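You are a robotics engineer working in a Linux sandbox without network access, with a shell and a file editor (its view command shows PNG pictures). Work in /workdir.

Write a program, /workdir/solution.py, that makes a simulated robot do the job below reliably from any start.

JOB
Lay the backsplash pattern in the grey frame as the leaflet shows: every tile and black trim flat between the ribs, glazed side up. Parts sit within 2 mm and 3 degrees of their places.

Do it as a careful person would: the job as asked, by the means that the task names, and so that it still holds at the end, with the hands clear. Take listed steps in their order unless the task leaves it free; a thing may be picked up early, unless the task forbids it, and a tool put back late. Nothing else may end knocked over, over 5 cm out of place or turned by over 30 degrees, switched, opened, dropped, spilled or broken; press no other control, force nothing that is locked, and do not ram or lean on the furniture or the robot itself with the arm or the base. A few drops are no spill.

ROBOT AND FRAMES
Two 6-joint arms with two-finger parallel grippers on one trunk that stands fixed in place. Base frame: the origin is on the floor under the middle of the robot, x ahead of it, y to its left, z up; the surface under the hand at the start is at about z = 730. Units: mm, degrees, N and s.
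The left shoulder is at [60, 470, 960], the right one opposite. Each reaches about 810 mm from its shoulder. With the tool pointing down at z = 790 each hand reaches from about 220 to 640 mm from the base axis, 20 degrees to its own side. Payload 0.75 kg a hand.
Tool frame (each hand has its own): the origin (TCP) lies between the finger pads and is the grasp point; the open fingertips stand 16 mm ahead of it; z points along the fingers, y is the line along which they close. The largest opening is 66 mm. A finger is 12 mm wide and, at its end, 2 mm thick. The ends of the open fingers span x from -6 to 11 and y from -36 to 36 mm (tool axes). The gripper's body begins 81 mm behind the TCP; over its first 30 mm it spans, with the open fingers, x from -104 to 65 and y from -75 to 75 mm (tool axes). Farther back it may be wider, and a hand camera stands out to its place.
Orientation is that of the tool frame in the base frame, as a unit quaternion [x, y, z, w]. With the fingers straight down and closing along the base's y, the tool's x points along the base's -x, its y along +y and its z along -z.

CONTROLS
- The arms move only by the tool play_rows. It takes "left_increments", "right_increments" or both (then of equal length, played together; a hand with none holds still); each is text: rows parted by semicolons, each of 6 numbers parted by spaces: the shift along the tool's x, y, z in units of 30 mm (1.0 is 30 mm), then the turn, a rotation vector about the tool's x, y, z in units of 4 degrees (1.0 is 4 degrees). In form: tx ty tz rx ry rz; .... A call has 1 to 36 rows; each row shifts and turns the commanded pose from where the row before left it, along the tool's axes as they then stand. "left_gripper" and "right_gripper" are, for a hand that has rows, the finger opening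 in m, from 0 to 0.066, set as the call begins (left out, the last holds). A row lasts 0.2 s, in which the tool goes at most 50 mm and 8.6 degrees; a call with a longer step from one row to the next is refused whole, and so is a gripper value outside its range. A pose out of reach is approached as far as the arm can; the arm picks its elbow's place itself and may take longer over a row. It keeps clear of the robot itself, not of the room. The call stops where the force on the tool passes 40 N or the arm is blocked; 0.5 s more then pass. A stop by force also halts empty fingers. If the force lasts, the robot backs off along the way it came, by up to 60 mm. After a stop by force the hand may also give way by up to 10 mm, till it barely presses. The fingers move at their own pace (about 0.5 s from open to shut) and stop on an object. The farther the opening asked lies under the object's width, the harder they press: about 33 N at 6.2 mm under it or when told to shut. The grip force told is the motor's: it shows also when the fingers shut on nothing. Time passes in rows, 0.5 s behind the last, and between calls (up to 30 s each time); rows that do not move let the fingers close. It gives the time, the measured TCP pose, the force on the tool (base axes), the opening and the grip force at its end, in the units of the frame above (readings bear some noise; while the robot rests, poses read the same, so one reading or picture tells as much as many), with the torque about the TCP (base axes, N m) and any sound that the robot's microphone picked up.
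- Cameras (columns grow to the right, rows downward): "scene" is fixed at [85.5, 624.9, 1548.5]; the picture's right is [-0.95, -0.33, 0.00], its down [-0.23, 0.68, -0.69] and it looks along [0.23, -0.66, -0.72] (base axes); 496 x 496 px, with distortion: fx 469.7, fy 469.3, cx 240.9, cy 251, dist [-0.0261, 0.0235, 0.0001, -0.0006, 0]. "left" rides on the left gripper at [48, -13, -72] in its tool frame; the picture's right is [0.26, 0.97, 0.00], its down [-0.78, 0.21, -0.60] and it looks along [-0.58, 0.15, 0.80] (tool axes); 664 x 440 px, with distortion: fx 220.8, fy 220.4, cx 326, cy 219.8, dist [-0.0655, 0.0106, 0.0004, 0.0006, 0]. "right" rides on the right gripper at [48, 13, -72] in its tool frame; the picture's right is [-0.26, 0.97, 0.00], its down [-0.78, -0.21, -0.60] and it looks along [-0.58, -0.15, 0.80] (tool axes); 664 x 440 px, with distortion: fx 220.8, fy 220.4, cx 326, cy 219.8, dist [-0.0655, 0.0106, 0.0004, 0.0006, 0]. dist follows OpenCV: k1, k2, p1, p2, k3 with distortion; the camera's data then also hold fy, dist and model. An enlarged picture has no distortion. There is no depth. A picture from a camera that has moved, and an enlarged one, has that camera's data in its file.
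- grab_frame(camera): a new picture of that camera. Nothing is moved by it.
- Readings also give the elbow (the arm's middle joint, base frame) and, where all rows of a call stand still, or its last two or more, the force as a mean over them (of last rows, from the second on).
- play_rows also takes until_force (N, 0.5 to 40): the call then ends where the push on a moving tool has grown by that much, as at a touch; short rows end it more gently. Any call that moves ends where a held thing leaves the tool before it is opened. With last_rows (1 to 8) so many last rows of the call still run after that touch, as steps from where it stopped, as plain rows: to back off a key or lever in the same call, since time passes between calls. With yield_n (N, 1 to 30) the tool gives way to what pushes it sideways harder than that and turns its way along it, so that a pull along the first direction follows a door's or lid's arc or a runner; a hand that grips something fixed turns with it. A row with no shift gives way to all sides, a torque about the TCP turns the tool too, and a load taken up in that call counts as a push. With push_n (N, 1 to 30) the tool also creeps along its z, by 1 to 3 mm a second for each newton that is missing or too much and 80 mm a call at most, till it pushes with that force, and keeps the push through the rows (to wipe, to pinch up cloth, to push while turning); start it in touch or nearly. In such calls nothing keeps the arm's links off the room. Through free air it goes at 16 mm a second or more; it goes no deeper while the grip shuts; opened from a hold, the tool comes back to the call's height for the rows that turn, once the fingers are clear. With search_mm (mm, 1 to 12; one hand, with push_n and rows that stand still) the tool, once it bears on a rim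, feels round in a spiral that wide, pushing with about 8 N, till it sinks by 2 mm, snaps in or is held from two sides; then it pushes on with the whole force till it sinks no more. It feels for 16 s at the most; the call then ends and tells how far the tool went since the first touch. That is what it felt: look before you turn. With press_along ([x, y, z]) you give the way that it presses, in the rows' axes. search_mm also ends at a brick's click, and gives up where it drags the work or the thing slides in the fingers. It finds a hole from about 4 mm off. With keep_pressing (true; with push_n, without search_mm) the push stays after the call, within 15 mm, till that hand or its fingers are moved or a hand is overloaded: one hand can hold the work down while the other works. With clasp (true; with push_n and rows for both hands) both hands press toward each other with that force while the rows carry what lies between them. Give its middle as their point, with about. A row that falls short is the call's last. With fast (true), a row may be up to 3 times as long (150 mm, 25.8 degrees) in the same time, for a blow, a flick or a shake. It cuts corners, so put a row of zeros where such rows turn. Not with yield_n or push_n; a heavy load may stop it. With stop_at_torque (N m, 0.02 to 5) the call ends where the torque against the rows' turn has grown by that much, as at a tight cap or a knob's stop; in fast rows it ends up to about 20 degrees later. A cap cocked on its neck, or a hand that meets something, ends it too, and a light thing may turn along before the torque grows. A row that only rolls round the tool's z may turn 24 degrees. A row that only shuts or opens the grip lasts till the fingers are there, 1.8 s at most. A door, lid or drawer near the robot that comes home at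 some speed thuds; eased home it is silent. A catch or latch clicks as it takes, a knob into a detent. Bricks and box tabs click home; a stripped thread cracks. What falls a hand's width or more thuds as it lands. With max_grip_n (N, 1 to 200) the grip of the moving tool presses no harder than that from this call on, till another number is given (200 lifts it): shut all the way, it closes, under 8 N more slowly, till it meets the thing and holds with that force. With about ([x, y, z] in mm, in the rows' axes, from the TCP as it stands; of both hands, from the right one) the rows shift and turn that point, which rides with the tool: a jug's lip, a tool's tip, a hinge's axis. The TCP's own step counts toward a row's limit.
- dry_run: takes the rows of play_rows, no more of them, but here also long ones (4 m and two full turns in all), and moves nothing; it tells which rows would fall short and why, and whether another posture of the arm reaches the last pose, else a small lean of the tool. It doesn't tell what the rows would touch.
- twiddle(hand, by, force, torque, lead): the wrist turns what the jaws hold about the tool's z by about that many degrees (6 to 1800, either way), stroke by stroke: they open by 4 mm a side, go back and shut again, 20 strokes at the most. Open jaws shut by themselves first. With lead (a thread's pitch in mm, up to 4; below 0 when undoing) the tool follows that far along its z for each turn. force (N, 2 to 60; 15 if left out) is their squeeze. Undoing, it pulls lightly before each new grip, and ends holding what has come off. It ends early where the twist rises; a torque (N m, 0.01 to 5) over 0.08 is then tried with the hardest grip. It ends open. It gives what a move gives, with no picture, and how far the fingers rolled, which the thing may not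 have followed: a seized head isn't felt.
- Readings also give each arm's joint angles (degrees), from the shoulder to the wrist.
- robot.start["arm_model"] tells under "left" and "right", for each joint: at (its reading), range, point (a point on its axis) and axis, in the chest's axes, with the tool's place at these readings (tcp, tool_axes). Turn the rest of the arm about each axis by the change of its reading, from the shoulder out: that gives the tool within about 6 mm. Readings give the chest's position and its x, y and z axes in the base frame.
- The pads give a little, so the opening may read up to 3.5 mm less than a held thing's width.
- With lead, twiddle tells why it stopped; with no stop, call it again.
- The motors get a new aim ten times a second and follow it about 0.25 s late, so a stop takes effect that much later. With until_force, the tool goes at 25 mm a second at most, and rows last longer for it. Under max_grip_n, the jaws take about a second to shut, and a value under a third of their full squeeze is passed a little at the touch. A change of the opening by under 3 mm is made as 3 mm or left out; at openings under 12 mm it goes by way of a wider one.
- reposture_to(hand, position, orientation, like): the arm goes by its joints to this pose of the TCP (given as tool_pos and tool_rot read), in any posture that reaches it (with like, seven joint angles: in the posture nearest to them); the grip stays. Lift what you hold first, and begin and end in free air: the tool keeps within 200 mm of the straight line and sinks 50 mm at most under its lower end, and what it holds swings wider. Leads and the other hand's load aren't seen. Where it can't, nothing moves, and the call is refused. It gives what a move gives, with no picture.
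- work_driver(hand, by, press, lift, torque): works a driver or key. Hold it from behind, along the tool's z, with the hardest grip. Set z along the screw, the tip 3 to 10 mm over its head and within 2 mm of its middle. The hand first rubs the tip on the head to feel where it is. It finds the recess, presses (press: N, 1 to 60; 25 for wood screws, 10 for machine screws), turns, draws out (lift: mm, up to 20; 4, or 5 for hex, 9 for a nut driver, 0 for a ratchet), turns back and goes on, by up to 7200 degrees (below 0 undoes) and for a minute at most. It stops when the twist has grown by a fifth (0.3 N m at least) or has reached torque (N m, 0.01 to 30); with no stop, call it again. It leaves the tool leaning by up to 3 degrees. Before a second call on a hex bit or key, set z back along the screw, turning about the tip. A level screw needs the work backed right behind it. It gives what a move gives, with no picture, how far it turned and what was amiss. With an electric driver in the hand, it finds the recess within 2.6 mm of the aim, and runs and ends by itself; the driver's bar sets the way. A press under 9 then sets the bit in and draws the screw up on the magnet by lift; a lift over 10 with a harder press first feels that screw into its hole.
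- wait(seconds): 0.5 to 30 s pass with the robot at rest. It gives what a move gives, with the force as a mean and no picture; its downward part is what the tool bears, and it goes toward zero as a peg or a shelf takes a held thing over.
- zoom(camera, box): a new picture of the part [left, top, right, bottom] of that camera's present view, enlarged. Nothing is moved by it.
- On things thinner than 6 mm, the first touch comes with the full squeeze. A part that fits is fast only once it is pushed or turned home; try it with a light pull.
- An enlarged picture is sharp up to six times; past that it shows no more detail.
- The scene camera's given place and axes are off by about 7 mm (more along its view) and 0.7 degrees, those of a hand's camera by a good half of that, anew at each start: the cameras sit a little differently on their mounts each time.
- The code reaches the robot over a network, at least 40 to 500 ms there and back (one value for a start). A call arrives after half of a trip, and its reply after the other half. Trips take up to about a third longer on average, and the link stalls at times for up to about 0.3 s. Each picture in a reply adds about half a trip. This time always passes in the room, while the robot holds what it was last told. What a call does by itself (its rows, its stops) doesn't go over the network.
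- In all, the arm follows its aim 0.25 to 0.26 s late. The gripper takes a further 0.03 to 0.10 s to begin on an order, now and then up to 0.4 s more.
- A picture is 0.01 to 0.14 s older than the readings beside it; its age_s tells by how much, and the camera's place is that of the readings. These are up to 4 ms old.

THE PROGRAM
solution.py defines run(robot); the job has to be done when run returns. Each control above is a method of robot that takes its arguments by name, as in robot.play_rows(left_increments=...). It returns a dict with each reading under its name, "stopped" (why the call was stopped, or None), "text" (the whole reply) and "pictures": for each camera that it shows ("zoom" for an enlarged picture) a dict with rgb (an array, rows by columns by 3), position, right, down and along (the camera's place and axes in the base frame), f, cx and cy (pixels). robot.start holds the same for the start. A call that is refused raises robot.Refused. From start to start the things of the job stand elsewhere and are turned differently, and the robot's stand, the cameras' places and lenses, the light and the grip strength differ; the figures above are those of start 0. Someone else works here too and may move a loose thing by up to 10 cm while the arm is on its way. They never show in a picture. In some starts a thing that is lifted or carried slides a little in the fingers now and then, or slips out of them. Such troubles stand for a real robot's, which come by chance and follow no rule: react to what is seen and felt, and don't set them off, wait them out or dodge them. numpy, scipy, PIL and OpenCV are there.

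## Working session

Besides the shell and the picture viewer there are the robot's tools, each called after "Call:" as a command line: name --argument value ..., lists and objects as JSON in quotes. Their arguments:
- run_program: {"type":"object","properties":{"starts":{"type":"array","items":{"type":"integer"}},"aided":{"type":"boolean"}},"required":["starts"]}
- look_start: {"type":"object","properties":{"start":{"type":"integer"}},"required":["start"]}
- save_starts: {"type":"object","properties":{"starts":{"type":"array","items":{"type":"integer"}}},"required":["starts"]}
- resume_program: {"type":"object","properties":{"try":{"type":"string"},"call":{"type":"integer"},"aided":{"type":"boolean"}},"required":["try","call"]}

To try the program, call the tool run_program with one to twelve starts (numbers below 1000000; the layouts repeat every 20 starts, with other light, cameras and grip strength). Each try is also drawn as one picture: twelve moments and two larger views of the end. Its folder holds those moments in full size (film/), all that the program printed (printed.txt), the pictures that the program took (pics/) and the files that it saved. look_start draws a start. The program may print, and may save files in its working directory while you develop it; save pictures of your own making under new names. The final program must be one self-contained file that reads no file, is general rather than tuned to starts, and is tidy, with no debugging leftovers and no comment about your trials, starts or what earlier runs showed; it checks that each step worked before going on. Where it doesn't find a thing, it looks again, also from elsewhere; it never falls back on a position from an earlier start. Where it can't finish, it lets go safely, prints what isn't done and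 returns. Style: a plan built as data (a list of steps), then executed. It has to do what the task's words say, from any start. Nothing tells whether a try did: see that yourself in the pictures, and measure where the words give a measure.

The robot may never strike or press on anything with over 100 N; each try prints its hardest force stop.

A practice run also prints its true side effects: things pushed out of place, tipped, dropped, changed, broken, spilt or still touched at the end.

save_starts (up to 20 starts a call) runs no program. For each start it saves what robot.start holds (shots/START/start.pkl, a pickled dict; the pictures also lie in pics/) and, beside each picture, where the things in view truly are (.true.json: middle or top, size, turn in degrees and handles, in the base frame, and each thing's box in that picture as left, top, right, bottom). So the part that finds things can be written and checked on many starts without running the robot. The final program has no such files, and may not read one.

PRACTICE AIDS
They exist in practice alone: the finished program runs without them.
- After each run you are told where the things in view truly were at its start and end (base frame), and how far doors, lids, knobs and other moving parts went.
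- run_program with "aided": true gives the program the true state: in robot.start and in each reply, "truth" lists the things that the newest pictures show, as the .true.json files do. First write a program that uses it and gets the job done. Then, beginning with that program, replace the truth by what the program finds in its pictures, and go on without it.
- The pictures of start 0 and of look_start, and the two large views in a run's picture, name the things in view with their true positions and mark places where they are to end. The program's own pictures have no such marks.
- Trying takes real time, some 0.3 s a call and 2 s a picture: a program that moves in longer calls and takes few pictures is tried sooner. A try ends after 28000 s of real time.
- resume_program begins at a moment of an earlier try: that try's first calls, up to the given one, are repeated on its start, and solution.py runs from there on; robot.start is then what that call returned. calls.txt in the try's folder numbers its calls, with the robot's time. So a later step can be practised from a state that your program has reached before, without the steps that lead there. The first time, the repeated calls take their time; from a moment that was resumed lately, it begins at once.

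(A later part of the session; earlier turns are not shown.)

Call:
resume_program --try "053_start2144" --call 736 --aided true

```text
start 2144: the program ran to its end; ended at 1323 s after 105 calls; force stops 0; side effects: none; picture: runs/054_start2144/film.png
truly, at the start (base frame, mm): setting frame middle [555.0, 90.0, 750.0], turned -90.0 degrees; long tile middle [505.0, 329.0, 748.0], turned 3.0 degrees; long tile middle [505.0, 495.0, 748.0], turned -2.0 degrees; long tile middle [635.0, 408.0, 748.0], turned -167.0 degrees; long tile middle [387.0, 329.0, 748.0], turned 2.0 degrees; square tile middle [551.0, -255.0, 748.0], turned -5.0 degrees; long tile middle [505.0, 412.0, 748.0], turned 3.0 degrees; long tile middle [623.0, 329.0, 748.0], turned -2.0 degrees; long tile middle [387.0, 412.0, 748.0], turned 0.0 degrees; long tile middle [623.0, 495.0, 748.0], turned 2.0 degrees; square tile middle [465.0, -315.0, 748.0], turned -93.0 degrees; square tile middle [393.0, -247.0, 748.0], turned 46.0 degrees; square tile middle [539.0, -323.0, 748.0], turned -6.0 degrees; square tile middle [625.0, -235.0, 748.0], turned -90.0 degrees; square tile middle [385.0, -315.0, 748.0], turned -88.0 degrees; square tile middle [625.0, -315.0, 748.0], turned -93.0 degrees
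truly, at the end (base frame, mm): setting frame middle [555.0, 90.0, 750.0], turned -90.0 degrees; long tile middle [579.0, 186.0, 760.0], turned -91.0 degrees; long tile middle [555.0, -30.0, 760.0], turned 179.0 degrees; long tile middle [507.0, 66.0, 760.0], turned 180.0 degrees; long tile middle [483.0, -6.0, 760.0], turned -90.0 degrees; square tile middle [531.0, 18.0, 760.0], turned 89.0 degrees; long tile middle [483.0, 137.0, 760.0], turned -90.0 degrees; long tile middle [555.0, 114.0, 760.0], turned 0.0 degrees; long tile middle [507.0, 210.0, 760.0], turned 0.0 degrees; long tile middle [579.0, 41.0, 760.0], turned -90.0 degrees; square tile middle [531.0, 162.0, 760.0], turned -1.0 degrees; square tile middle [627.0, 65.0, 760.0], turned 90.0 degrees; square tile middle [627.0, 18.0, 760.0], turned 90.0 degrees; square tile middle [627.0, -30.0, 760.0], turned -90.0 degrees; square tile middle [627.0, 114.0, 760.0], turned 0.0 degrees; square tile middle [627.0, 162.0, 760.0], turned 0.0 degrees
calls 841 s 185
```

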